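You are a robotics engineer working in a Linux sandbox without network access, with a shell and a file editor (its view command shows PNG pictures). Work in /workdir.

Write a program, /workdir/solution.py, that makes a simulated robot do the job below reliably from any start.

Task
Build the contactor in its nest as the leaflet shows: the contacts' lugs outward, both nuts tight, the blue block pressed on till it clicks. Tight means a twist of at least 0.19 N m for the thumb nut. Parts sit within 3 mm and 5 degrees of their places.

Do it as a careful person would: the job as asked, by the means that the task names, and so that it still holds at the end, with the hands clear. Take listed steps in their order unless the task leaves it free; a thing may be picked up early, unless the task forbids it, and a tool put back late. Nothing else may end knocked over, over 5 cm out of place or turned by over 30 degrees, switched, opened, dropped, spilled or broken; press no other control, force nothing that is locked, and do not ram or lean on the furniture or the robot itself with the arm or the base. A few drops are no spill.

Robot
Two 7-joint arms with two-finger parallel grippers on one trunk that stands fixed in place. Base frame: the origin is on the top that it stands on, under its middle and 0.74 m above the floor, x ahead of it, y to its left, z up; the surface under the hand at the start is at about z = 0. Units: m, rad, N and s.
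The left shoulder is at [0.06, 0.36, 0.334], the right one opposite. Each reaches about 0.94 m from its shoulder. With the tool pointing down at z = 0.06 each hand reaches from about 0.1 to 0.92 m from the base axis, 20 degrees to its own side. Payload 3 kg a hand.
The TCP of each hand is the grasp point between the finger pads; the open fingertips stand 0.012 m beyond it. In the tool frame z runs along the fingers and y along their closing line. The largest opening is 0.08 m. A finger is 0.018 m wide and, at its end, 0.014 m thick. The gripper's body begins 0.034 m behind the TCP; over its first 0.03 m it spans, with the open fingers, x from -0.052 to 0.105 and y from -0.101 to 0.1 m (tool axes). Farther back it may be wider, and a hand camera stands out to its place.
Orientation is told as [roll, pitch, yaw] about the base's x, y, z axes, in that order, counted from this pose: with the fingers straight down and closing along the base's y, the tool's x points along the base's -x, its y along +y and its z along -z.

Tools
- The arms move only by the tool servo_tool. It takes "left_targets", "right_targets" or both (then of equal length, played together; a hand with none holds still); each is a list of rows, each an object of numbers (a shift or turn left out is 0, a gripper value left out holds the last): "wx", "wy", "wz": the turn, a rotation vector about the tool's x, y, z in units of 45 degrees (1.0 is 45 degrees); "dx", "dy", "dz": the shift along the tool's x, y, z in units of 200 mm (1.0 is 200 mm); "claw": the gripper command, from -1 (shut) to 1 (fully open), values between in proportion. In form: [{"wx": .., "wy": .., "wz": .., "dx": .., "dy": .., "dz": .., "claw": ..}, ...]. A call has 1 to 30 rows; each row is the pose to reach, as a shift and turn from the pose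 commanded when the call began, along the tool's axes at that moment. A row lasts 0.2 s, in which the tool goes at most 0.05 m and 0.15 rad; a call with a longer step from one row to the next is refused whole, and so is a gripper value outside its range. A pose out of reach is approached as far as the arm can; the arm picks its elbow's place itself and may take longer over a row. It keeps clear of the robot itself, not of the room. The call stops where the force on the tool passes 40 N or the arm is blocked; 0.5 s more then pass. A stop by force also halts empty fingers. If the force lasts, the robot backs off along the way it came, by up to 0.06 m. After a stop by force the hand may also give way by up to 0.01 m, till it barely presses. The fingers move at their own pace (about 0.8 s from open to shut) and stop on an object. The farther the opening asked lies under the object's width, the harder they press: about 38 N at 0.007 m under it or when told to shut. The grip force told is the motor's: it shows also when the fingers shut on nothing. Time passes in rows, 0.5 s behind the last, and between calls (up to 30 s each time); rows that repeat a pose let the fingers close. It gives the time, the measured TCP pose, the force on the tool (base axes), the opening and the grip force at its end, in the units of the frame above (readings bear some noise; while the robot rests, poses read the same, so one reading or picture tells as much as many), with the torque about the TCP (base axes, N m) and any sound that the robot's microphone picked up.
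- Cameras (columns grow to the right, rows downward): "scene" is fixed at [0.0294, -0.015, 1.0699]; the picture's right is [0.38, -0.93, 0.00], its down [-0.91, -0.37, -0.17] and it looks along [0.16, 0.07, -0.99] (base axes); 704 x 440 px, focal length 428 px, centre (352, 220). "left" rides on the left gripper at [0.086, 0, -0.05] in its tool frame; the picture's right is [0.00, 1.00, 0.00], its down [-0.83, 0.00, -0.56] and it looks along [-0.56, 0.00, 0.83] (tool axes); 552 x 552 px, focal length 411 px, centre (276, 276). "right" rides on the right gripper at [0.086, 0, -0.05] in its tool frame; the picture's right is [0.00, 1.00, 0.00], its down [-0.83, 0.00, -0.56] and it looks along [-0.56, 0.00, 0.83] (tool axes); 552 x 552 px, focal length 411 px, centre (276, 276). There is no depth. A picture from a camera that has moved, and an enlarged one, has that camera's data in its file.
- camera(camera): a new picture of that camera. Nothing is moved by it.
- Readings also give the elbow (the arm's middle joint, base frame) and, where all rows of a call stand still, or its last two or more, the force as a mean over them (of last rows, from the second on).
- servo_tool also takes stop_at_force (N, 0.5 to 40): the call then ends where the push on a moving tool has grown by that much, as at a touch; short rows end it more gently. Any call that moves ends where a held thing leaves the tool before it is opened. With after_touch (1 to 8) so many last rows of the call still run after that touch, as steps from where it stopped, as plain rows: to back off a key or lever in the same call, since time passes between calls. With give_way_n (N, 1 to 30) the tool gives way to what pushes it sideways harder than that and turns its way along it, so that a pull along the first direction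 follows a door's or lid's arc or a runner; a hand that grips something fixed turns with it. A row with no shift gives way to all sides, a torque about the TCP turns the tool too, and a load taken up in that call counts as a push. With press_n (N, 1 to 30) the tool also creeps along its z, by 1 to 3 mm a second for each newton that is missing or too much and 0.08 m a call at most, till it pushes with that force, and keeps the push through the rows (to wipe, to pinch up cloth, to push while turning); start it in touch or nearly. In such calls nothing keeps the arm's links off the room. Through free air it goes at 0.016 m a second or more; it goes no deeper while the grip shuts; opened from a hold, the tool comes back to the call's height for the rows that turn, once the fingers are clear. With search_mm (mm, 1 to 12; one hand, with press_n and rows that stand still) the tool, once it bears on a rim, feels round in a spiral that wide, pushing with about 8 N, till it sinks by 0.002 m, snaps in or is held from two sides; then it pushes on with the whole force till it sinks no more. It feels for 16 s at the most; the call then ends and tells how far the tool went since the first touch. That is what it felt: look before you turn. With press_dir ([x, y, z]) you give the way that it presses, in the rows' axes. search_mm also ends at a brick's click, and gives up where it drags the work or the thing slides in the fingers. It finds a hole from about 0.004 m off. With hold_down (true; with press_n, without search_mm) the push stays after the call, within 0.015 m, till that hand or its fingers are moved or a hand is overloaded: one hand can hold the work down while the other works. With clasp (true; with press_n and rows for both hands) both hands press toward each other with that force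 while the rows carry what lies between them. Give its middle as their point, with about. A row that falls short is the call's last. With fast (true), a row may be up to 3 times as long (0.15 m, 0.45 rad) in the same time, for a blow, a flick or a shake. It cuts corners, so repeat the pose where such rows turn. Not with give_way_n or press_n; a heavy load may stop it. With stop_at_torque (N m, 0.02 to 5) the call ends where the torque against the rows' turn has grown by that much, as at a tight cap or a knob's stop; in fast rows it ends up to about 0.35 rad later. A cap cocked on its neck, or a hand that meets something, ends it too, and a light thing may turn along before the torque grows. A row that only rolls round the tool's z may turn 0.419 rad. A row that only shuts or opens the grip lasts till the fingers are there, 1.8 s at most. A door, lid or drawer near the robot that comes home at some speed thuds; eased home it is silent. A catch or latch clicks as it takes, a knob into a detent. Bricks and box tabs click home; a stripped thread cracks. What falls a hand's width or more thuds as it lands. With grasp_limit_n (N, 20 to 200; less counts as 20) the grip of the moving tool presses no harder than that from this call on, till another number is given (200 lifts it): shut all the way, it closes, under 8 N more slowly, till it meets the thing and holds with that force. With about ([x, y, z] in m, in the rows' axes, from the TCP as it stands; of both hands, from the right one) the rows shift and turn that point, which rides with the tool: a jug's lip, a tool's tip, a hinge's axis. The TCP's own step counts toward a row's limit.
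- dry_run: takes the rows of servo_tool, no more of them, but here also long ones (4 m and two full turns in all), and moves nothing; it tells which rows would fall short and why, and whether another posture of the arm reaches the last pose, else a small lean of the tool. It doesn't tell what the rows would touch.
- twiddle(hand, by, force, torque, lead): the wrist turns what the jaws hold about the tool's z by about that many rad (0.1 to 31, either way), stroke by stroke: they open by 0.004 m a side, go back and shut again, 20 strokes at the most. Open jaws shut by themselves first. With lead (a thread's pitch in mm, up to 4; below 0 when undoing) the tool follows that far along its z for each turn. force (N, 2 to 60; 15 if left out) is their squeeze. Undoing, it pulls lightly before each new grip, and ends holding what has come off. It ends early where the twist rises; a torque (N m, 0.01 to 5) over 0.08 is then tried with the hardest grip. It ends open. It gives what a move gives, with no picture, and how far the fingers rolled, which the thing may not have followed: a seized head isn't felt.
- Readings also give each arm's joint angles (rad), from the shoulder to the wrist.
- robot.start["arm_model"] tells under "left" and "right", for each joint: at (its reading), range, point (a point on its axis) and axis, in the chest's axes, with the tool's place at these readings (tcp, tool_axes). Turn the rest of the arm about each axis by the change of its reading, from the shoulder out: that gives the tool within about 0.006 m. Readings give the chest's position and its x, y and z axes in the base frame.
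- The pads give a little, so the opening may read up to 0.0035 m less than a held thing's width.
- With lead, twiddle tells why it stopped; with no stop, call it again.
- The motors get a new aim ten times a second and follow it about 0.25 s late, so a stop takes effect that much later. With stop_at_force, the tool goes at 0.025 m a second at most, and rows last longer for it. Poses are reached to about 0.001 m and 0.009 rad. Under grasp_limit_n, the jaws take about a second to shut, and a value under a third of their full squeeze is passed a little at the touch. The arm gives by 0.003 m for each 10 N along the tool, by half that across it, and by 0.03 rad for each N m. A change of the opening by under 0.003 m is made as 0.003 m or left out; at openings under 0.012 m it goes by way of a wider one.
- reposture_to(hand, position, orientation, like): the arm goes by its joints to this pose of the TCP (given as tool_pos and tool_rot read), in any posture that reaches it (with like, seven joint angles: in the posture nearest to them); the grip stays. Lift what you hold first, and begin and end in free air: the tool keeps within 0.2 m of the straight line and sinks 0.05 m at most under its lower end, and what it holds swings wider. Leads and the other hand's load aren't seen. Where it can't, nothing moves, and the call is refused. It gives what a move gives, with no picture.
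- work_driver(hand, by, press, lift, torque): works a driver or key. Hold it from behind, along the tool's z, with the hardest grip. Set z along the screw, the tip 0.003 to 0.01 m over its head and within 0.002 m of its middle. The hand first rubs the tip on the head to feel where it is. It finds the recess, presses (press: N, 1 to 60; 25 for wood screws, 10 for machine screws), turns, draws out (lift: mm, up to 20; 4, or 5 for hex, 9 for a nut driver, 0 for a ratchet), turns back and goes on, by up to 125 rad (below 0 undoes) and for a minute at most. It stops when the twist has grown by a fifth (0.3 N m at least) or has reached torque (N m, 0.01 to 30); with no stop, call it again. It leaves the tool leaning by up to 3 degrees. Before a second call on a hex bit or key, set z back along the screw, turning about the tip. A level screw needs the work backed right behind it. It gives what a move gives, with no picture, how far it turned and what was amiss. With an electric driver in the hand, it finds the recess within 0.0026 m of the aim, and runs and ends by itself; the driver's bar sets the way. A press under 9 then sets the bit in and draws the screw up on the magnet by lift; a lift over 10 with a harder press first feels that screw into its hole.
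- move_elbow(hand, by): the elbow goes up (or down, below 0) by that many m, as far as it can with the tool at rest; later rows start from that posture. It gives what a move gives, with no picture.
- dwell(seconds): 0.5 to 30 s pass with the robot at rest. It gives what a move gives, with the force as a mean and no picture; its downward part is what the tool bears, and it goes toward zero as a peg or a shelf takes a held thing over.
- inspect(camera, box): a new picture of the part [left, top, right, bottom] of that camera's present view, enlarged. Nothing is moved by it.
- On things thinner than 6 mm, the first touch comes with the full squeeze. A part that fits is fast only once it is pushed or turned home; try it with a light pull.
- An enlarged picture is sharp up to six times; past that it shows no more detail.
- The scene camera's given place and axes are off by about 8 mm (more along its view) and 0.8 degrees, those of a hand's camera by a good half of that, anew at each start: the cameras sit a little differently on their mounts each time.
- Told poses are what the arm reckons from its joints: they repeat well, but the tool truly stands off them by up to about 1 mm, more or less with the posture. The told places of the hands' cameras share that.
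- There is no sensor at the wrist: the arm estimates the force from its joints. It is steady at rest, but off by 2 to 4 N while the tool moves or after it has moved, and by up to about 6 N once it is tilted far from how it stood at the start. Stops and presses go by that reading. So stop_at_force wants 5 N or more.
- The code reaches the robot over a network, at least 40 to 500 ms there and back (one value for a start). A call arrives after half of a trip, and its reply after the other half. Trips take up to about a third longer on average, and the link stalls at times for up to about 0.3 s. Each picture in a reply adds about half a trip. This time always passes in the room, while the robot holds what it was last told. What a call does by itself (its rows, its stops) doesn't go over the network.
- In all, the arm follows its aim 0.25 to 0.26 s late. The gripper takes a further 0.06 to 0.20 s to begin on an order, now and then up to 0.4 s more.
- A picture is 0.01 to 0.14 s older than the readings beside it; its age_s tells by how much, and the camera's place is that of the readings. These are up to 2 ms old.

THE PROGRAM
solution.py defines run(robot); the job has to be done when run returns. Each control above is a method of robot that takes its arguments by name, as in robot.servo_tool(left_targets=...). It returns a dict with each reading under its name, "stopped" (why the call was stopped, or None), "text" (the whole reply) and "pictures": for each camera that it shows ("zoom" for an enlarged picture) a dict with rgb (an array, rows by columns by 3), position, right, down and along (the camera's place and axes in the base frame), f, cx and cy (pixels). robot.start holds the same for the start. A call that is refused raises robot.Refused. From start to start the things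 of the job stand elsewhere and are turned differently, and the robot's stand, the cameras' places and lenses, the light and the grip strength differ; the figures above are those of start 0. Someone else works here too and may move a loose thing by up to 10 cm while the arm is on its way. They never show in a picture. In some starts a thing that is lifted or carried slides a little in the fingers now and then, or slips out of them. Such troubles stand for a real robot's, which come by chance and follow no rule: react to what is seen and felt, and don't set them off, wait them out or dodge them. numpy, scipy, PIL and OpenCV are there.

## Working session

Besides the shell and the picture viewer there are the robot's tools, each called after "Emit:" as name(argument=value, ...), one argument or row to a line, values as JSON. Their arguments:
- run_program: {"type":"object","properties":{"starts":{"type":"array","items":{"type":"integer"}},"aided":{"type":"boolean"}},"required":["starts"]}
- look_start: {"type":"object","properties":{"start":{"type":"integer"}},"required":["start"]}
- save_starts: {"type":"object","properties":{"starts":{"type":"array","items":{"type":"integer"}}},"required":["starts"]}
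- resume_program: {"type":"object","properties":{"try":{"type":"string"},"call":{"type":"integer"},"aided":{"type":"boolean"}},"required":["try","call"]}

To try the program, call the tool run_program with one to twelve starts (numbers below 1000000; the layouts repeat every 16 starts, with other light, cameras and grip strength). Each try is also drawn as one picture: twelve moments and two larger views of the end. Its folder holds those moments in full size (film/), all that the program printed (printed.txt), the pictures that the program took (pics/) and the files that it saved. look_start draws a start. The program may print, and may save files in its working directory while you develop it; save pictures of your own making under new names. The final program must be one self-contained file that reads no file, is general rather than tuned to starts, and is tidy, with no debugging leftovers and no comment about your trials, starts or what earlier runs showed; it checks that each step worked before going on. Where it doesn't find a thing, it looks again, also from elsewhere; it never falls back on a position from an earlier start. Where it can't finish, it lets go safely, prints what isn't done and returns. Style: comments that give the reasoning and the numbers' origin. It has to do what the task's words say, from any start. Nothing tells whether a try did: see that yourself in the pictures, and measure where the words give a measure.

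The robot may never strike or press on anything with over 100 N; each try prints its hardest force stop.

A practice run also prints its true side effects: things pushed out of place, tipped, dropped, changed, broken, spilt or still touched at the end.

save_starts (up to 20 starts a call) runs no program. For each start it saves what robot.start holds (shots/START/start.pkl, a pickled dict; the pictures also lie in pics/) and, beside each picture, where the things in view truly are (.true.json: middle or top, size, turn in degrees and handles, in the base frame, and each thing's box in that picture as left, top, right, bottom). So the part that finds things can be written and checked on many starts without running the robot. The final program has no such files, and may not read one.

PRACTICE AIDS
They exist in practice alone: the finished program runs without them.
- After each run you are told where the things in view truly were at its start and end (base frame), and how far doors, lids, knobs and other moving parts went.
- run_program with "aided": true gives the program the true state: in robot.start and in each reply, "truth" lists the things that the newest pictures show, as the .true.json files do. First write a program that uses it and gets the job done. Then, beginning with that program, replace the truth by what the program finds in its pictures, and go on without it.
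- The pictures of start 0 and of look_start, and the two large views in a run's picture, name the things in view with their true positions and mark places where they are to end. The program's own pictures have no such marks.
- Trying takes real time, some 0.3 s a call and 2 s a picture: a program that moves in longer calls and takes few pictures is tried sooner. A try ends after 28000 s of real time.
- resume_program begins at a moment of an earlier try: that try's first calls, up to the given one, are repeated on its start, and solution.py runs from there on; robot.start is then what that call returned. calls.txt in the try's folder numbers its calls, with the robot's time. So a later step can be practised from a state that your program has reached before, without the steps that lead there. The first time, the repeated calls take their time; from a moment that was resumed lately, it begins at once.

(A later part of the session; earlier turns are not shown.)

Emit:
run_program(
  starts=[122,123,125,126,127,137,140,149,156],
)

```text
start 122: the program ran to its end; ended at 1447 s after 708 calls; force stops 0; side effects: none; picture: runs/053_start122/film.png
truly, at the start (base frame, m): magnet coil middle [0.418, 0.032, 0.014], turned -177.0 degrees; return spring middle [0.28, 0.155, 0.007], turned 118.0 degrees; contact carrier middle [0.277, 0.074, 0.02], turned -168.0 degrees; contact bridge middle [0.439, -0.238, 0.006], turned 51.0 degrees; contact bridge middle [0.429, -0.122, 0.006], turned 136.0 degrees; contact bridge middle [0.279, -0.232, 0.006], turned -65.0 degrees; terminal rail middle [0.227, 0.29, 0.011], turned -63.0 degrees; fixed contact middle [0.212, -0.176, 0.01], turned 23.0 degrees; fixed contact middle [0.397, -0.409,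 0.01], turned -54.0 degrees; terminal rail middle [0.432, 0.158, 0.011], turned -75.0 degrees; fixed contact middle [0.337, -0.235, 0.01], turned -27.0 degrees; fixed contact middle [0.445, -0.022, 0.01], turned -91.0 degrees; fixed contact middle [0.376, -0.158, 0.01], turned 171.0 degrees; arc chute middle [0.144, 0.16, 0.02], turned 166.0 degrees; thumb nut middle [0.302, -0.379, 0.007], turned 162.0 degrees; thumb nut middle [0.403, -0.329, 0.007], turned -61.0 degrees
truly, at the end (base frame, m): contact bridge middle [0.3, -0.079, 0.089], turned 90.0 degrees; contact bridge middle [0.3, -0.02, 0.089], turned 89.0 degrees; contact bridge middle [0.3, -0.049, 0.089], turned 90.0 degrees; terminal rail middle [0.27, -0.05, 0.077], turned -90.0 degrees; fixed contact middle [0.33, -0.019, 0.085], turned 91.0 degrees; fixed contact middle [0.33, -0.079, 0.085], turned 89.0 degrees; fixed contact middle [0.269, -0.019, 0.086], turned -90.0 degrees; terminal rail middle [0.33, -0.049, 0.077], turned -90.0 degrees; fixed contact middle [0.269, -0.079, 0.086], turned -91.0 degrees; fixed contact middle [0.268, -0.049, 0.086], turned -90.0 degrees; fixed contact middle [0.33, -0.049, 0.085], turned 91.0 degrees; arc chute middle [0.299, -0.049, 0.095], turned 90.0 degrees; thumb nut middle [0.3, -0.108, 0.115], turned 91.0 degrees; thumb nut middle [0.3, 0.008, 0.115], turned -113.0 degrees; auxiliary block middle [0.299, -0.049, 0.121], turned 90.0 degrees
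Setback: the right arm stopped on its way: stopped in row 7 (right hand): the held thing left the tool; the commanded pose is now the measured one
The contactor is built.

start 123: the program ran to its end; ended at 676 s after 399 calls; force stops 0; side effects: none; picture: runs/053_start123/film.png
truly, at the start (base frame, m): magnet coil middle [0.476, 0.292, 0.014], turned 36.0 degrees; return spring middle [0.397, -0.068, 0.007], turned -177.0 degrees; contact carrier middle [0.391, 0.334, 0.02], turned 71.0 degrees; contact bridge middle [0.213, -0.179, 0.006], turned -129.0 degrees; contact bridge middle [0.207, -0.283, 0.006], turned 57.0 degrees; contact bridge middle [0.298, -0.263, 0.006], turned -151.0 degrees; terminal rail middle [0.267, 0.204, 0.011], turned 67.0 degrees; fixed contact middle [0.399, -0.379, 0.01], turned 137.0 degrees; fixed contact middle [0.438, -0.278, 0.01], turned 97.0 degrees; fixed contact middle [0.113, 0.035, 0.01], turned -104.0 degrees; terminal rail middle [0.076, 0.225, 0.011], turned 6.0 degrees; fixed contact middle [0.125, -0.042, 0.01], turned 26.0 degrees; fixed contact middle [0.274, -0.192, 0.01], turned -162.0 degrees; fixed contact middle [0.17, -0.031, 0.01], turned -177.0 degrees; arc chute middle [0.39, 0.109, 0.02], turned -123.0 degrees; thumb nut middle [0.256, -0.448, 0.007], turned 113.0 degrees
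truly, at the end (base frame, m): magnet coil middle [0.25, 0.001, 0.026], turned 90.0 degrees; return spring middle [0.249, 0.001, 0.047], turned -147.0 degrees; contact carrier middle [0.25, 0.001, 0.074], turned 90.0 degrees; contact bridge middle [0.213, -0.179, 0.006], turned -129.0 degrees; contact bridge middle [0.207, -0.283, 0.006], turned 57.0 degrees; contact bridge middle [0.298, -0.263, 0.006], turned -151.0 degrees; terminal rail middle [0.28, 0.0, 0.077], turned 90.0 degrees; fixed contact middle [0.399, -0.379, 0.01], turned 137.0 degrees; fixed contact middle [0.438, -0.278, 0.01], turned 97.0 degrees; fixed contact middle [0.322, 0.141, 0.01], turned 90.0 degrees; terminal rail middle [0.082, 0.242, 0.013], turned 4.0 degrees; fixed contact middle [0.125, -0.042, 0.01], turned 26.0 degrees; fixed contact middle [0.274, -0.192, 0.01], turned -162.0 degrees; fixed contact middle [0.362, -0.14, 0.01], turned -180.0 degrees; arc chute middle [0.141, 0.139, 0.02], turned 180.0 degrees; thumb nut middle [0.256, -0.448, 0.007], turned 113.0 degrees
Setback: the left arm stopped on its way: stopped in row 4 (left hand): the held thing left the tool; the commanded pose is now the measured one
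Setback: no rail can be taken from where it lies
Setback: no rail can be taken from where it lies
Setback: no rail can be taken from where it lies
Setback: no rail can be taken from where it lies
Setback: no rail can be taken from where it lies
Setback: no rail can be taken from where it lies
Setback: no rail can be taken from where it lies
Not finished: no further rail could be built in.  Not built in: 1 x rail, 6 x contact, 3 x bridge, 1 x chute, 2 x nut, 1 x block.

start 125: the program ran to its end; ended at 1335 s after 699 calls; force stops 0; side effects: none; picture: runs/053_start125/film.png
truly, at the start (base frame, m): magnet coil middle [0.253, 0.105, 0.014], turned 87.0 degrees; return spring middle [0.358, -0.195, 0.007], turned -79.0 degrees; contact bridge middle [0.289, -0.269, 0.006], turned 112.0 degrees; contact bridge middle [0.113, -0.151, 0.006], turned -147.0 degrees; contact bridge middle [0.45, -0.435, 0.006], turned 23.0 degrees; fixed contact middle [0.111, -0.051, 0.01], turned -71.0 degrees; fixed contact middle [0.128, 0.038, 0.01], turned 18.0 degrees; fixed contact middle [0.42, -0.14, 0.01], turned -36.0 degrees; terminal rail middle [0.205, -0.013, 0.011], turned -87.0 degrees; fixed contact middle [0.421, 0.007, 0.01], turned -106.0 degrees; fixed contact middle [0.16, -0.246, 0.01], turned 93.0 degrees; fixed contact middle [0.235, -0.433, 0.01], turned 18.0 degrees; arc chute middle [0.352, 0.151, 0.02], turned -58.0 degrees; thumb nut middle [0.22, -0.18, 0.007], turned -162.0 degrees; thumb nut middle [0.394, -0.287, 0.007], turned -148.0 degrees; auxiliary block middle [0.526, -0.375, 0.013], turned 158.0 degrees
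truly, at the end (base frame, m): magnet coil middle [0.3, -0.049, 0.026], turned 90.0 degrees; return spring middle [0.301, -0.05, 0.047], turned -85.0 degrees; contact carrier middle [0.3, -0.049, 0.074], turned 90.0 degrees; contact bridge middle [0.3, -0.079, 0.089], turned 90.0 degrees; contact bridge middle [0.3, -0.049, 0.089], turned -89.0 degrees; contact bridge middle [0.3, -0.02, 0.089], turned 90.0 degrees; terminal rail middle [0.27, -0.049, 0.077], turned -90.0 degrees; fixed contact middle [0.33, -0.02, 0.085], turned 90.0 degrees; fixed contact middle [0.269, -0.079, 0.086], turned -90.0 degrees; fixed contact middle [0.269, -0.019, 0.086], turned -89.0 degrees; terminal rail middle [0.33, -0.05, 0.077], turned -90.0 degrees; fixed contact middle [0.269, -0.049, 0.086], turned -89.0 degrees; fixed contact middle [0.331, -0.079, 0.085], turned 90.0 degrees; fixed contact middle [0.33, -0.05, 0.085], turned 89.0 degrees; arc chute middle [0.299, -0.049, 0.095], turned -90.0 degrees; thumb nut middle [0.3, -0.108, 0.115], turned 151.0 degrees
The contactor is built.

start 126: the program ran to its end; ended at 1437 s after 790 calls; force stops 0; side effects: none; picture: runs/053_start126/film.png
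truly, at the start (base frame, m): magnet coil middle [0.117, 0.179, 0.014], turned 12.0 degrees; return spring middle [0.192, 0.367, 0.007], turned 1.0 degrees; contact carrier middle [0.273, 0.288, 0.02], turned 66.0 degrees; contact bridge middle [0.116, 0.012, 0.006], turned -19.0 degrees; contact bridge middle [0.2, 0.211, 0.006], turned 30.0 degrees; contact bridge middle [0.385, -0.058, 0.006], turned 20.0 degrees; terminal rail middle [0.276, 0.483, 0.011], turned 34.0 degrees; fixed contact middle [0.315, -0.12, 0.01], turned -117.0 degrees; fixed contact middle [0.404, 0.138, 0.01], turned 59.0 degrees; fixed contact middle [0.271, -0.258, 0.01], turned 0.0 degrees; terminal rail middle [0.326, 0.375, 0.011], turned 4.0 degrees; fixed contact middle [0.368, 0.251, 0.01], turned -82.0 degrees; fixed contact middle [0.385, -0.133, 0.01], turned 40.0 degrees; fixed contact middle [0.356, -0.281, 0.01], turned 66.0 degrees; arc chute middle [0.45, 0.263, 0.02], turned -95.0 degrees; thumb nut middle [0.37, -0.223, 0.007], turned -166.0 degrees
truly, at the end (base frame, m): terminal rail middle [0.33, 0.1, 0.077], turned 90.0 degrees; fixed contact middle [0.27, 0.07, 0.085], turned -90.0 degrees; fixed contact middle [0.332, 0.13, 0.086], turned 90.0 degrees; fixed contact middle [0.27, 0.129, 0.085], turned -89.0 degrees; terminal rail middle [0.27, 0.1, 0.077], turned 90.0 degrees; fixed contact middle [0.27, 0.1, 0.085], turned -90.0 degrees; fixed contact middle [0.331, 0.069, 0.086], turned 90.0 degrees; fixed contact middle [0.332, 0.1, 0.086], turned 89.0 degrees; arc chute middle [0.3, 0.099, 0.095], turned -90.0 degrees; thumb nut middle [0.3, 0.158, 0.115], turned -177.0 degrees; thumb nut middle [0.3, 0.042, 0.115], turned -152.0 degrees; auxiliary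 block middle [0.3, 0.099, 0.121], turned -90.0 degrees
Setback: the right arm stopped on its way: stopped in row 4 (right hand): the held thing left the tool; the commanded pose is now the measured one
Setback: the right arm stopped on its way: stopped in row 4 (right hand): the held thing left the tool; the commanded pose is now the measured one
Setback: the right arm stopped on its way: stopped in row 15 (right hand): the held thing left the tool; the commanded pose is now the measured one
The contactor is built.

start 127: the program ran to its end; ended at 1457 s after 714 calls; force stops 0; side effects: none; picture: runs/053_start127/film.png
truly, at the start (base frame, m): magnet coil middle [0.359, 0.232, 0.014], turned 73.0 degrees; return spring middle [0.506, 0.366, 0.007], turned -43.0 degrees; contact carrier middle [0.288, 0.372, 0.02], turned 83.0 degrees; contact bridge middle [0.391, 0.01, 0.006], turned -124.0 degrees; contact bridge middle [0.37, -0.076, 0.006], turned -172.0 degrees; contact bridge middle [0.114, 0.047, 0.006], turned 44.0 degrees; terminal rail middle [0.275, 0.529, 0.011], turned 146.0 degrees; fixed contact middle [0.447, -0.078, 0.01], turned -99.0 degrees; fixed contact middle [0.201, 0.078, 0.01], turned -113.0 degrees; terminal rail middle [0.166, 0.243, 0.011], turned -74.0 degrees; fixed contact middle [0.503, -0.257, 0.01], turned -95.0 degrees; fixed contact middle [0.182, -0.149, 0.01], turned 104.0 degrees; fixed contact middle [0.438, -0.23, 0.01], turned 73.0 degrees; arc chute middle [0.45, 0.207, 0.02], turned -70.0 degrees; thumb nut middle [0.136, -0.009, 0.007], turned 111.0 degrees; auxiliary block middle [0.454, 0.02, 0.013], turned 83.0 degrees
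truly, at the end (base frame, m): magnet coil middle [0.299, 0.101, 0.026], turned 90.0 degrees; contact bridge middle [0.299, 0.13, 0.089], turned -90.0 degrees; contact bridge middle [0.3, 0.071, 0.089], turned -90.0 degrees; contact bridge middle [0.299, 0.101, 0.089], turned 90.0 degrees; terminal rail middle [0.33, 0.101, 0.077], turned 90.0 degrees; fixed contact middle [0.331, 0.131, 0.086], turned 91.0 degrees; fixed contact middle [0.269, 0.13, 0.085], turned -90.0 degrees; fixed contact middle [0.269, 0.1, 0.085], turned -90.0 degrees; terminal rail middle [0.27, 0.1, 0.077], turned -90.0 degrees; fixed contact middle [0.269, 0.07, 0.085], turned -90.0 degrees; fixed contact middle [0.331, 0.101, 0.086], turned 90.0 degrees; fixed contact middle [0.331, 0.071, 0.086], turned 90.0 degrees; arc chute middle [0.3, 0.1, 0.095], turned -90.0 degrees; thumb nut middle [0.3, 0.158, 0.115], turned 3.0 degrees; thumb nut middle [0.3, 0.042, 0.115], turned 66.0 degrees; auxiliary block middle [0.3, 0.1, 0.121], turned 90.0 degrees
Setback: the right arm stopped on its way: stopped in row 4 (right hand): the held thing left the tool; the commanded pose is now the measured one
The contactor is built.

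start 137: the program ran to its end; ended at 1198 s after 649 calls; force stops 0; side effects: none; picture: runs/053_start137/film.png
truly, at the start (base frame, m): magnet coil middle [0.457, -0.114, 0.014], turned -99.0 degrees; return spring middle [0.362, -0.184, 0.007], turned 97.0 degrees; contact carrier middle [0.259, 0.202, 0.02], turned -38.0 degrees; contact bridge middle [0.34, 0.06, 0.006], turned -120.0 degrees; contact bridge middle [0.305, -0.23, 0.006], turned -115.0 degrees; contact bridge middle [0.211, -0.243, 0.006], turned 21.0 degrees; terminal rail middle [0.138, 0.201, 0.011], turned 87.0 degrees; fixed contact middle [0.127, -0.032, 0.01], turned 90.0 degrees; fixed contact middle [0.172, 0.051, 0.01], turned 178.0 degrees; fixed contact middle [0.19, -0.439, 0.01], turned 163.0 degrees; terminal rail middle [0.335, 0.329, 0.011], turned 19.0 degrees; fixed contact middle [0.356, -0.297, 0.01], turned -168.0 degrees; fixed contact middle [0.173, -0.113, 0.01], turned 16.0 degrees; fixed contact middle [0.416, 0.001, 0.01], turned -81.0 degrees; arc chute middle [0.421, 0.186, 0.02], turned -13.0 degrees; thumb nut middle [0.13, -0.144, 0.007], turned 175.0 degrees
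truly, at the end (base frame, m): magnet coil middle [0.3, -0.05, 0.026], turned -1.0 degrees; return spring middle [0.3, -0.05, 0.047], turned 68.0 degrees; contact bridge middle [0.3, -0.079, 0.089], turned -91.0 degrees; contact bridge middle [0.301, -0.049, 0.089], turned -91.0 degrees; contact bridge middle [0.301, -0.02, 0.089], turned 89.0 degrees; terminal rail middle [0.27, -0.049, 0.077], turned 89.0 degrees; fixed contact middle [0.33, -0.08, 0.085], turned 89.0 degrees; fixed contact middle [0.331, -0.02, 0.085], turned 89.0 degrees; fixed contact middle [0.331, -0.05, 0.085], turned 89.0 degrees; terminal rail middle [0.33, -0.05, 0.077], turned 89.0 degrees; fixed contact middle [0.268, -0.079, 0.086], turned -90.0 degrees; fixed contact middle [0.27, -0.019, 0.086], turned -91.0 degrees; fixed contact middle [0.269, -0.049, 0.086], turned -91.0 degrees; arc chute middle [0.3, -0.05, 0.095], turned -91.0 degrees; thumb nut middle [0.3, 0.008, 0.115], turned 117.0 degrees; thumb nut middle [0.3, -0.108, 0.115], turned 35.0 degrees
Setback: the left arm stopped on its way: stopped in row 6 (left hand): the held thing left the tool; the commanded pose is now the measured one
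The contactor is built.

start 140: the program ran to its end; ended at 1484 s after 759 calls; force stops 0; side effects: none; picture: runs/053_start140/film.png
truly, at the start (base frame, m): magnet coil middle [0.227, 0.343, 0.014], turned -10.0 degrees; return spring middle [0.387, 0.367, 0.007], turned 37.0 degrees; contact carrier middle [0.26, 0.523, 0.02], turned -18.0 degrees; contact bridge middle [0.213, 0.064, 0.006], turned 38.0 degrees; contact bridge middle [0.374, 0.295, 0.006], turned -130.0 degrees; contact bridge middle [0.01, -0.087, 0.006], turned 167.0 degrees; terminal rail middle [0.282, 0.376, 0.011], turned -88.0 degrees; fixed contact middle [0.46, 0.02, 0.01], turned -51.0 degrees; fixed contact middle [0.177, 0.175, 0.01], turned -124.0 degrees; fixed contact middle [0.318, -0.104, 0.01], turned 69.0 degrees; terminal rail middle [0.382, 0.508, 0.011], turned 120.0 degrees; fixed contact middle [0.354, -0.16, 0.01], turned -83.0 degrees; fixed contact middle [0.138, -0.114, 0.01], turned -101.0 degrees; fixed contact middle [0.415, -0.076, 0.01], turned 153.0 degrees; arc chute middle [0.461, 0.279, 0.02], turned 92.0 degrees; thumb nut middle [0.116, -0.009, 0.007], turned -88.0 degrees
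truly, at the end (base frame, m): terminal rail middle [0.27, 0.15, 0.077], turned -90.0 degrees; fixed contact middle [0.27, 0.12, 0.086], turned -89.0 degrees; fixed contact middle [0.33, 0.18, 0.085], turned 89.0 degrees; fixed contact middle [0.33, 0.12, 0.085], turned 90.0 degrees; terminal rail middle [0.33, 0.15, 0.077], turned 90.0 degrees; fixed contact middle [0.269, 0.15, 0.086], turned -89.0 degrees; fixed contact middle [0.269, 0.18, 0.086], turned -90.0 degrees; fixed contact middle [0.331, 0.151, 0.085], turned 89.0 degrees; arc chute middle [0.3, 0.151, 0.095], turned 90.0 degrees; thumb nut middle [0.3, 0.092, 0.115], turned -152.0 degrees; thumb nut middle [0.3, 0.208, 0.115], turned -155.0 degrees; auxiliary block middle [0.3, 0.151, 0.121], turned -90.0 degrees
Setback: the right arm stopped on its way: stopped in row 6 (right hand): the held thing left the tool; the commanded pose is now the measured one
Setback: no clear way to the coil
Setback: the right arm stopped on its way: stopped in row 4 (right hand): the held thing left the tool; the commanded pose is now the measured one
Setback: the left arm stopped on its way: stopped in row 6 (left hand): the held thing left the tool; the commanded pose is now the measured one
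The contactor is built.

start 149: the program ran to its end; ended at 1737 s after 897 calls; force stops 0; side effects: none; picture: runs/053_start149/film.png
truly, at the start (base frame, m): return spring middle [0.106, -0.236, 0.007], turned -95.0 degrees; contact carrier middle [0.11, 0.067, 0.02], turned -51.0 degrees; contact bridge middle [0.228, -0.349, 0.006], turned -150.0 degrees; contact bridge middle [0.3, -0.472, 0.006], turned 73.0 degrees; contact bridge middle [0.403, -0.252, 0.006], turned -21.0 degrees; terminal rail middle [0.173, -0.035, 0.011], turned 153.0 degrees; fixed contact middle [0.396, -0.467, 0.01], turned -98.0 degrees; fixed contact middle [0.42, -0.531, 0.01], turned -161.0 degrees; fixed contact middle [0.353, -0.135, 0.01], turned -39.0 degrees; terminal rail middle [0.29, 0.11, 0.011], turned 82.0 degrees; fixed contact middle [0.161, -0.159, 0.01], turned -177.0 degrees; fixed contact middle [0.372, -0.59, 0.01], turned -96.0 degrees; arc chute middle [0.353, -0.072, 0.02], turned -180.0 degrees; thumb nut middle [0.23, -0.509, 0.007], turned 107.0 degrees; thumb nut middle [0.408, -0.322, 0.007], turned -86.0 degrees; auxiliary block middle [0.034, -0.531, 0.013], turned 128.0 degrees
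truly, at the end (base frame, m): contact bridge middle [0.251, -0.171, 0.089], turned 90.0 degrees; terminal rail middle [0.22, -0.2, 0.077], turned 90.0 degrees; fixed contact middle [0.219, -0.2, 0.086], turned -90.0 degrees; fixed contact middle [0.282, -0.2, 0.085], turned 90.0 degrees; fixed contact middle [0.219, -0.17, 0.086], turned -91.0 degrees; terminal rail middle [0.28, -0.2, 0.077], turned 90.0 degrees; fixed contact middle [0.282, -0.17, 0.085], turned 90.0 degrees; fixed contact middle [0.219, -0.23, 0.086], turned -90.0 degrees; fixed contact middle [0.281, -0.23, 0.085], turned 90.0 degrees; arc chute middle [0.25, -0.2, 0.095], turned -90.0 degrees; thumb nut middle [0.25, -0.258, 0.115], turned 91.0 degrees; thumb nut middle [0.25, -0.142, 0.115], turned -170.0 degrees; auxiliary block middle [0.25, -0.2, 0.121], turned -90.0 degrees
The contactor is built.

start 156: the program ran to its end; ended at 1621 s after 782 calls; force stops 0; side effects: none; picture: runs/053_start156/film.png
truly, at the start (base frame, m): magnet coil middle [0.227, 0.343, 0.014], turned -10.0 degrees; return spring middle [0.387, 0.367, 0.007], turned 37.0 degrees; contact carrier middle [0.26, 0.523, 0.02], turned -18.0 degrees; contact bridge middle [0.213, 0.064, 0.006], turned 38.0 degrees; contact bridge middle [0.374, 0.295, 0.006], turned -130.0 degrees; contact bridge middle [0.01, -0.087, 0.006], turned 167.0 degrees; terminal rail middle [0.282, 0.376, 0.011], turned -88.0 degrees; fixed contact middle [0.46, 0.02, 0.01], turned -51.0 degrees; fixed contact middle [0.177, 0.175, 0.01], turned -124.0 degrees; fixed contact middle [0.318, -0.104, 0.01], turned 69.0 degrees; terminal rail middle [0.382, 0.508, 0.011], turned 120.0 degrees; fixed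 contact middle [0.354, -0.16, 0.01], turned -83.0 degrees; fixed contact middle [0.138, -0.114, 0.01], turned -101.0 degrees; fixed contact middle [0.415, -0.076, 0.01], turned 153.0 degrees; arc chute middle [0.461, 0.279, 0.02], turned 92.0 degrees; thumb nut middle [0.116, -0.009, 0.007], turned -88.0 degrees
truly, at the end (base frame, m): terminal rail middle [0.27, 0.15, 0.077], turned -90.0 degrees; fixed contact middle [0.269, 0.12, 0.086], turned -92.0 degrees; fixed contact middle [0.269, 0.179, 0.086], turned -90.0 degrees; fixed contact middle [0.331, 0.12, 0.085], turned 90.0 degrees; terminal rail middle [0.33, 0.15, 0.077], turned 90.0 degrees; fixed contact middle [0.269, 0.149, 0.086], turned -90.0 degrees; fixed contact middle [0.331, 0.18, 0.085], turned 90.0 degrees; fixed contact middle [0.331, 0.15, 0.085], turned 90.0 degrees; arc chute middle [0.3, 0.149, 0.095], turned 90.0 degrees; thumb nut middle [0.3, 0.092, 0.115], turned -133.0 degrees; thumb nut middle [0.3, 0.208, 0.115], turned -117.0 degrees; auxiliary block middle [0.3, 0.149, 0.121], turned -91.0 degrees
Setback: the spring hangs askew in the fingers
The contactor is built.
```

View /workdir/runs/053_start123/film.png

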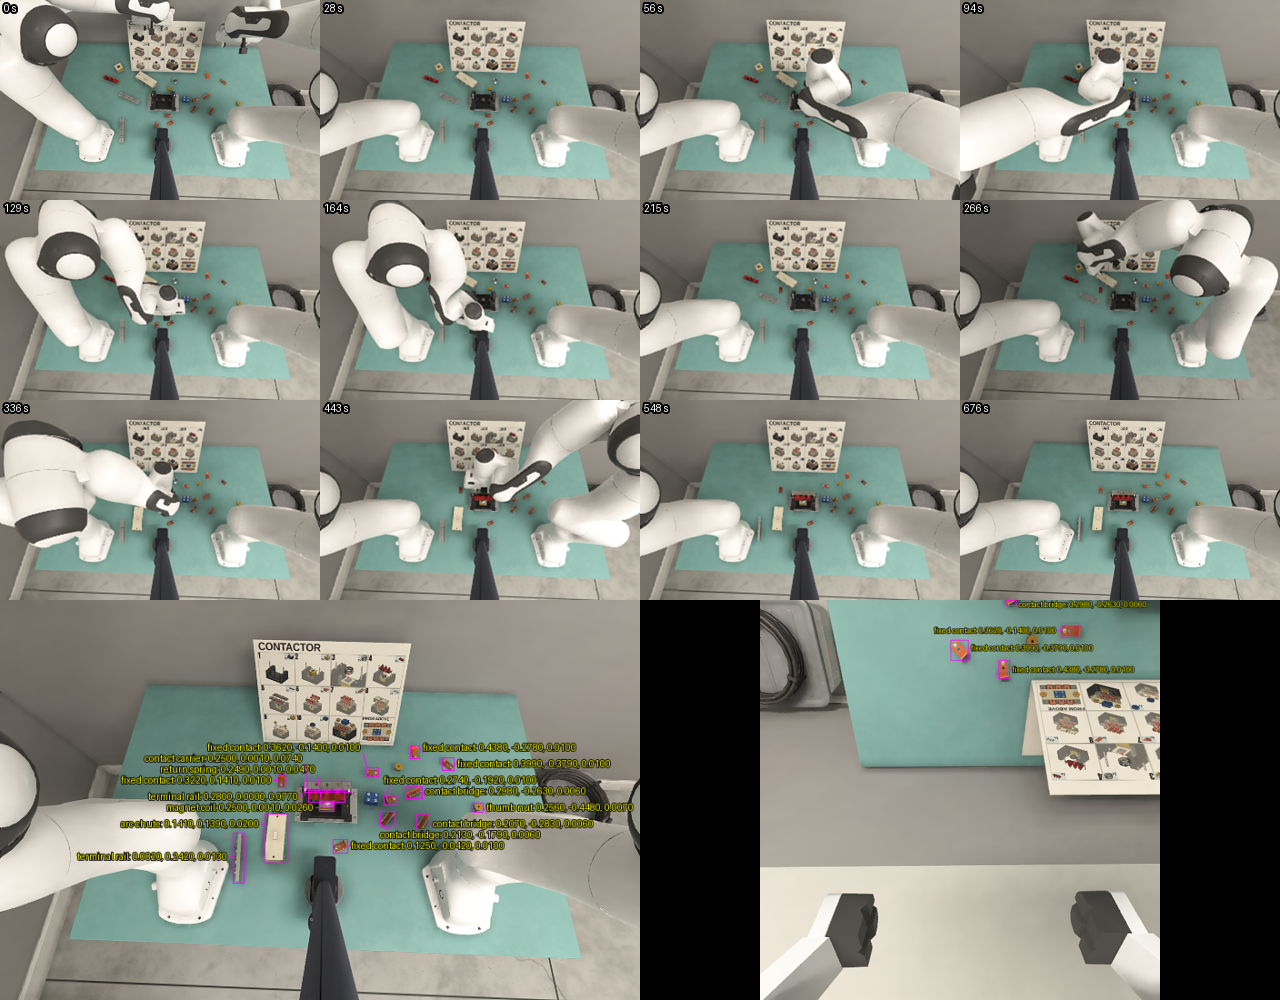

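```bash
cd /workdir && cp solution.py /tmp/solution_final3.py && rm -rf /tmp/src_053 && cp -r src /tmp/src_053 && ls runs/053_start123/pics | grep png | tail -70 | tr '\n' ' ' && cat src/70_plan.py
```

```text
174_right.png 179_right.png 185_right.png 195_left.png 200_left.png 204_left.png 209_left.png 212_left.png 214_left.png 216_left.png 219_left.png 228_right.png 232_right.png 237_right.png 239_right.png 241_right.png 243_right.png 246_right.png 250_right.png 252_right.png 257_right.png 261_right.png 263_right.png 265_right.png 268_right.png 271_right.png 275_right.png 279_right.png 284_right.png 286_right.png 288_right.png 290_right.png 293_right.png 305_left.png 308_left.png 312_left.png 317_left.png 323_left.png 326_zoom.png 327_zoom.png 328_zoom.png 329_zoom.png 341_zoom.png 342_zoom.png 343_zoom.png 344_zoom.png 362_zoom.png 363_zoom.png 364_zoom.png 365_zoom.png 378_zoom.png 379_zoom.png 380_zoom.png 381_zoom.png 393_zoom.png 394_zoom.png 395_zoom.png 396_zoom.png 409_zoom.png 410_zoom.png 411_zoom.png 412_zoom.png 424_zoom.png 425_zoom.png 426_zoom.png 427_zoom.png 437_zoom.png 438_zoom.png 439_zoom.png 440_zoom.png # --------------------------------------------------------- seats and grips

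# Each step of the leaflet: the part; what it is set on; how high over its seat it first meets a pin or
# wall, and how high it is clear of all near it (mm); and its seats in the frame (x, y, z in mm, and degrees).
Step = namedtuple("Step", "kind base entry clear seats")
STEPS = [
    Step("coil", "frame", 34, 48, [(0, 0, 12, 0)]),
    Step("spring", "frame", 6, 22, [(0, 0, 39.9, 0)]),
    Step("carrier", "frame", 5, 68, [(0, 0, 54.5, 0)]),
    Step("rail", "frame", 8, 34, [(0, y, 66, 0) for y in (-30, 30)]),
    Step("contact", "rail", 12, 28, [(x, y, 75.9, yaw) for y, yaw in ((-30, 0), (30, 180)) for x in (-30, 0, 30)]),
    Step("bridge", "carrier", 11.5, 26, [(x, 0, 82.9, 0) for x in (-30, 0, 30)]),
    Step("chute", "frame", 44, 58, [(0, 0, 75.9, 0)]),
    Step("nut", "frame", 12, 26, [(x, 0, 107.8, 0) for x in (-58, 58)]),
    Step("block", "chute", 7, 24, [(0, 0, 107.8, 0)]),
]
STEP_OF = {step.kind: step for step in STEPS}
FASTENED = ("nut", "block")     # these take a twist or a push; the others sit by their weight
SNUG = ("chute", "nut")         # these have less play on the long studs than the hand's finest step

# Where a part is pinched: x and y on the part, the closing line's direction (degrees), the width
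# there, and the heights of the fingertips and of the top of the pinched faces.  The first list
# leaves room for the fingers at the seat, the best first; the second is only good for fetching.
PINCHES = {
    "coil": ([(0, 0, 90, 42, 21, 28), (6, 0, 90, 42, 22, 28)], []),
    # Round parts are tried every 20 degrees; for a tight spot, also in between.
    "spring": ([(0, 0, 90, 31.6, 4, 14)], [(0, 0, 100, 31.6, 4, 14)]),
    "carrier": ([(0, 0, 90, 17.8, 16, 28)],
                [(0, 0, 0, 73.8, 16, 28), (30, 0, 90, 17.8, 16, 28), (30, 0, 0, 5, 31.5, 38)]),
    # Across its width a finger would land on the carrier, so a rail goes by its outer studs.
    "rail": ([(0, 0, 0, 65, 15.5, 21)], [(x, 0, 90, 25.9, 3, 10) for x in (0, 30, 55)] + [(30, 0, 0, 5, 16, 21)]),
    # The lug is the only grip that leaves room for the neighbours; the tips stay over the stud.
    "contact": ([(0, -16.5, 90, 2.9, 12, 19)], [(0, -14, 0, 20.8, 2.5, 19)]),
    "bridge": ([(0, 0, 90, 45.8, 5, 11), (0, 0, 0, 15.8, 5.5, 11), (0, 13, 0, 15.8, 5.5, 11)], []),
    "chute": ([(0, 0, 90, 49.9, 22, 32)], [(55, 0, 90, 49.9, 15, 32), (0, 0, 0, 22, 34, 39)]),
    "nut": ([(0, 0, 90, 24.4, 6, 14)], [(0, 0, 100, 24.4, 6, 14)]),
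    "block": ([(0, 0, 90, 32, 12, 26), (0, 0, 0, 39.8, 12, 26)], []),
}
# Leans of the hand about its closing line; below 0 the camera goes up.  Steep ones reach in by an arm's foot.
LEANS = (0, -15, 15, -30, 27, -40, -48, -55, -60)
# How far a part may be let slide down its stud or post where the fingers cannot follow, in mm.
DROPS = {"coil": (0, 2), "contact": (2, 3), "bridge": (2.5, 4.5, 6.5)}

# The most that a hand can lean either way with its fingertips near the mat.  A part that is turned
# through the 80 degrees between them is well past its tipping point, and falls the rest of the way.
TURN_OVER = {30: -50, -50: 30}

# T: the hand's pose in the part's frame.  width: 0 where the pads will turn the part as they shut.
# leaves: the part's pose over a spot as it is let go there.  rest: how it then lies.
Grip = namedtuple("Grip", "T width opening cost leaves rest")
# target: the part's pose at the end.  drop: how far over its seat it is let go; None where it goes on the mat.
Plan = namedtuple("Plan", "arm part grip target drop", defaults=(None, None))


def symmetries(kind):
    return [flat(yaw=angle * DEG) for angle in range(0, 360, PERIODS[kind] or 20)]


@lru_cache(None)
def pinching(lean, tips):
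    """A leaning hand with its pads' middle (8 mm past the TCP) over the origin, and its fingertips' height (mm).

    They are as low as asked, unless that would bring the palm within 4 mm of the mat.
    """
    axes = turn(y=lean * DEG)
    corner = 12 * axes[2, 2] + 9 * abs(axes[0, 2])
    height = max(tips + corner, 4 - (PALM @ axes[2]).min() / MM)
    return pose(np.array([8 * axes[0, 2], 0, height]) * MM, axes), height - corner


def jaws_for(width):
    """Under 12 mm the jaws would go by way of a wider opening anyway."""
    return min(WIDE, max(15, width + 10))


@lru_cache(None)
def upright_grips(kind, fetching):
    """All grips on an upright part; for fetching the hand may also lean, about its closing line."""
    seating, others = PINCHES[kind]
    found = {}
    for rank, (x, y, line, width, tips, top) in enumerate(seating + others if fetching else seating):
        for lean in LEANS if fetching else (0,):
            hand, lowest = pinching(lean, tips)
            if lowest > top - 5:        # the pads would have too little to hold on to
                continue
            for twin, side in itertools.product(symmetries(kind), BOTH):
                T = twin @ flat(x * MM, y * MM, 0, (line + 90 * side) * DEG) @ hand
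                grip = Grip(T, width, jaws_for(width), 0.6 * rank + abs(lean) / 20, np.eye(4), 0)
                found[(np.round(T, 4) + 0.0).tobytes()] = grip
    return list(found.values())


@lru_cache(None)
def turning_grips(kind, number):
    """The grips that can turn a fallen part back."""
    rest, found = rests(kind)[number], []
    twins = symmetries(kind) if abs(rest.T[2, 2]) > 0.95 else [np.eye(4)]
    for side, (lean, after) in itertools.product(BOTH, TURN_OVER.items()):
        heading = flat(*rest.point[:2] * MM, 0, np.arctan2(*rest.axis[1::-1]) + side * 90 * DEG)
        if (after - lean) * (heading[:3, 1] @ rest.axis) < 0:
            T = inv(rest.T) @ heading @ pinching(lean, max(2.5, rest.point[2] - 8))[0]
            hand = heading @ pinching(after, 2.5)[0]
            leaves = grounded(kind, (hand @ inv(T))[:3, :3])
            leaves = raised(leaves, max(0.0, (hand - leaves @ T)[2, 3]))
            found += [Grip(twin @ T, rest.width, jaws_for(rest.width), 0, leaves @ inv(twin), rest.back)
                      for twin in twins]
    return found


def closing_lines(kind, axes):
    """Level directions in which jaws can shut on a part that is turned like this.

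    Gives each one's heading, and the turn that squares the part up between the pads.
    """
    ring = [turn(z=angle * DEG)[0] for angle in range(0, 360, 90 if PERIODS[kind] else 10)]
    small, found = norm(SHAPES[kind].high - SHAPES[kind].low) < 0.07, []
    for line, skew in itertools.product(np.array([*ring, (0, 0, 1), (0, 0, -1)]) @ axes.T, span(small, 20 * DEG)):
        heading = np.arctan2(line[1], line[0]) + skew
        # Of three square axes, one is always within 36 degrees of level.
        if abs(line[2]) < 0.6:
            found.append((heading, np.cross(line, turn(z=heading)[:, 0])))
    return {round(heading / DEG / 10) % 36: (heading, squaring)
            for heading, squaring in sorted(found, key=lambda pair: -norm(pair[1]))}.values()


def pinched(hand, points, half=10, depth=-1):
    """The middle and the width of those points that lie between the pads, all in mm.

    They count within half of the pads' middle line, and from depth behind the tips.
    """
    x, y, z = carry(inv(hand), points).T / MM
    y = y[(abs(x) < half) & (z > depth - 12) & (z < (6 if depth > 0 else 34))]
    return ((y.min() + y.max()) / 2, np.ptp(y)) if len(y) else (0, 0)


@lru_cache(None)
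def rough_grips(kind, number, attitude):
    """Grips that fetch a part as it is turned (a rotation vector), worked out from its shape."""
    shape, lying, found = SHAPES[kind], grounded(kind, turn(*attitude)), {}
    points, middle = carry(lying, np.vstack([shape.points, *shape.hulls])), carry(lying, shape.middle)
    for heading, squaring in closing_lines(kind, lying[:3, :3]):
        square, skewed = ((points - middle) @ turn(*share * squaring).T + middle for share in (1, -0.5))
        base = flat(yaw=heading - 90 * DEG)
        length = np.ptp(points @ base[:3, 0])
        heights = [2.5, *np.arange(5, points[:, 2].max() / MM - 4, 5)]
        for lean, tips, x in itertools.product(LEANS, heights, span(4, length / 9)):
            hand = base @ flat(x) @ pinching(lean, tips)[0]
            width, (centre, room) = pinched(hand, square)[1], pinched(hand, points)
            # The part would be squeezed out if its widest place were not well on the pads,
            # or if it could also get narrower by turning the wrong way.
            if (2.5 < width < pinched(hand, square, 5, 4)[1] + 0.4 and room < WIDE - 6
                    and pinched(hand, skewed)[1] - room > 0.25 * (room - width) - 0.1):
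                T = inv(lying) @ hand @ flat(y=centre * MM)
                cost = 6 + abs(lean) / 20 + abs(x) / 0.015 + norm(squaring) / (10 * DEG) + tips / 20 + (tips < 5)
                found[T.tobytes()] = Grip(T, width * (norm(squaring) < 5 * DEG), jaws_for(room), cost, lying, number)
    return list(found.values())


def grips(part, fetching=True):
    """The usual grips on a part.  Only an upright one can go straight to its seat."""
    if part.askew() or part.rest() and not fetching:
        return []
    return turning_grips(part.kind, part.rest()) if part.rest() else upright_grips(part.kind, fetching)


def all_grips(part):
    attitude = untwist(flat(yaw=-yaw_of(part.stance())) @ part.T)[3:]
    return grips(part) + rough_grips(part.kind, part.rest(), tuple(np.round(attitude, 2)))


def strain_cost(strain):
    """Near the limit it rises steeply, as a dry run is then likely to fail."""
    return 1.5 * strain ** 4 + 80 * max(0.0, strain - 0.93)


def picks(relief, arm, T, choice):
    """The grips that an arm has reach and room for on a part at T, each with its cost."""
    if not choice:
        return
    hands = np.array([T @ grip.T for grip in choice])
    strains = np.maximum(arm.strain(hands), arm.strain(raised(hands, 0.045)))
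    for grip, hand, strain in zip(choice, hands, strains):
        tightness = relief.tightness(arm, hand, grip.opening) if strain <= UTMOST else None
        if tightness is not None:
            yield grip.cost + tightness + strain_cost(strain), grip


def seatings(relief, arm, kind, grip, seat):
    """The ways to set a part that is held by this grip on a seat, each with its cost, pose and drop."""
    for twin in symmetries(kind):
        hand = seat @ twin @ grip.T
        strain = arm.strain([hand, raised(hand, 0.08)]).max()
        if strain > 1:
            continue
        for drop in DROPS.get(kind, (0,)):
            tightness = relief.tightness(arm, raised(hand, drop * MM), release(grip))
            if tightness is not None:
                yield tightness + 0.5 * drop + strain_cost(strain), seat @ twin, drop * MM
                break


def release(grip):
    """The opening that frees a part: 3 mm a side, so as to keep off its neighbours."""
    return min(grip.opening, max(13, (grip.width or WIDE) + 6))


def direct_plans(relief, arm, part, seats):
    """Plans that take a part straight to one of these seats, each with its cost."""
    for cost, grip in picks(relief, arm, part.T, grips(part, False)):
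        for seat in seats:
            for more, target, drop in seatings(relief, arm, part.kind, grip, seat):
                spin = abs(wrap(yaw_of(target) - yaw_of(part.T)))
                yield cost + more + 0.2 * spin, Plan(arm, part, grip, target, drop)


def cheapest(rated, count=None):
    return [plan for _, plan in sorted(rated, key=rating_of)[:count]]


def free_spots(relief, kind, near, shunned):
    """Poses on bare mat between the arms' feet, where the mat is sure to be: roomy and near ones first.

    shunned lists places to keep away from, each with its distance.
    """
    x, y = np.meshgrid(np.arange(0.12, 0.5, 0.02), np.arange(-0.32, 0.33, 0.02))
    spots = np.c_[x.ravel(), y.ravel()]
    for place, distance in shunned:
        spots = spots[norm(spots - place[:2], axis=1) > distance]
    cells = np.round((spots - relief.ORIGIN) / MM).astype(int)
    room = cv2.distanceTransform(np.uint8(relief.grown[0] == 0), cv2.DIST_L2, 3)[cells[:, 1], cells[:, 0]] * MM
    shape = SHAPES[kind]
    order = np.argsort(0.1 * norm(spots - near[:2], axis=1) - np.minimum(room, 0.05 + shape.high[0]))
    poses = (flat(*spots[i], 0, angle * DEG) for i in order[:120:4] for angle in range(0, 360, 30))
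    return [T for T in poses if relief.under(carry(T, shape.points[::4]), 12).max() == 0]
```

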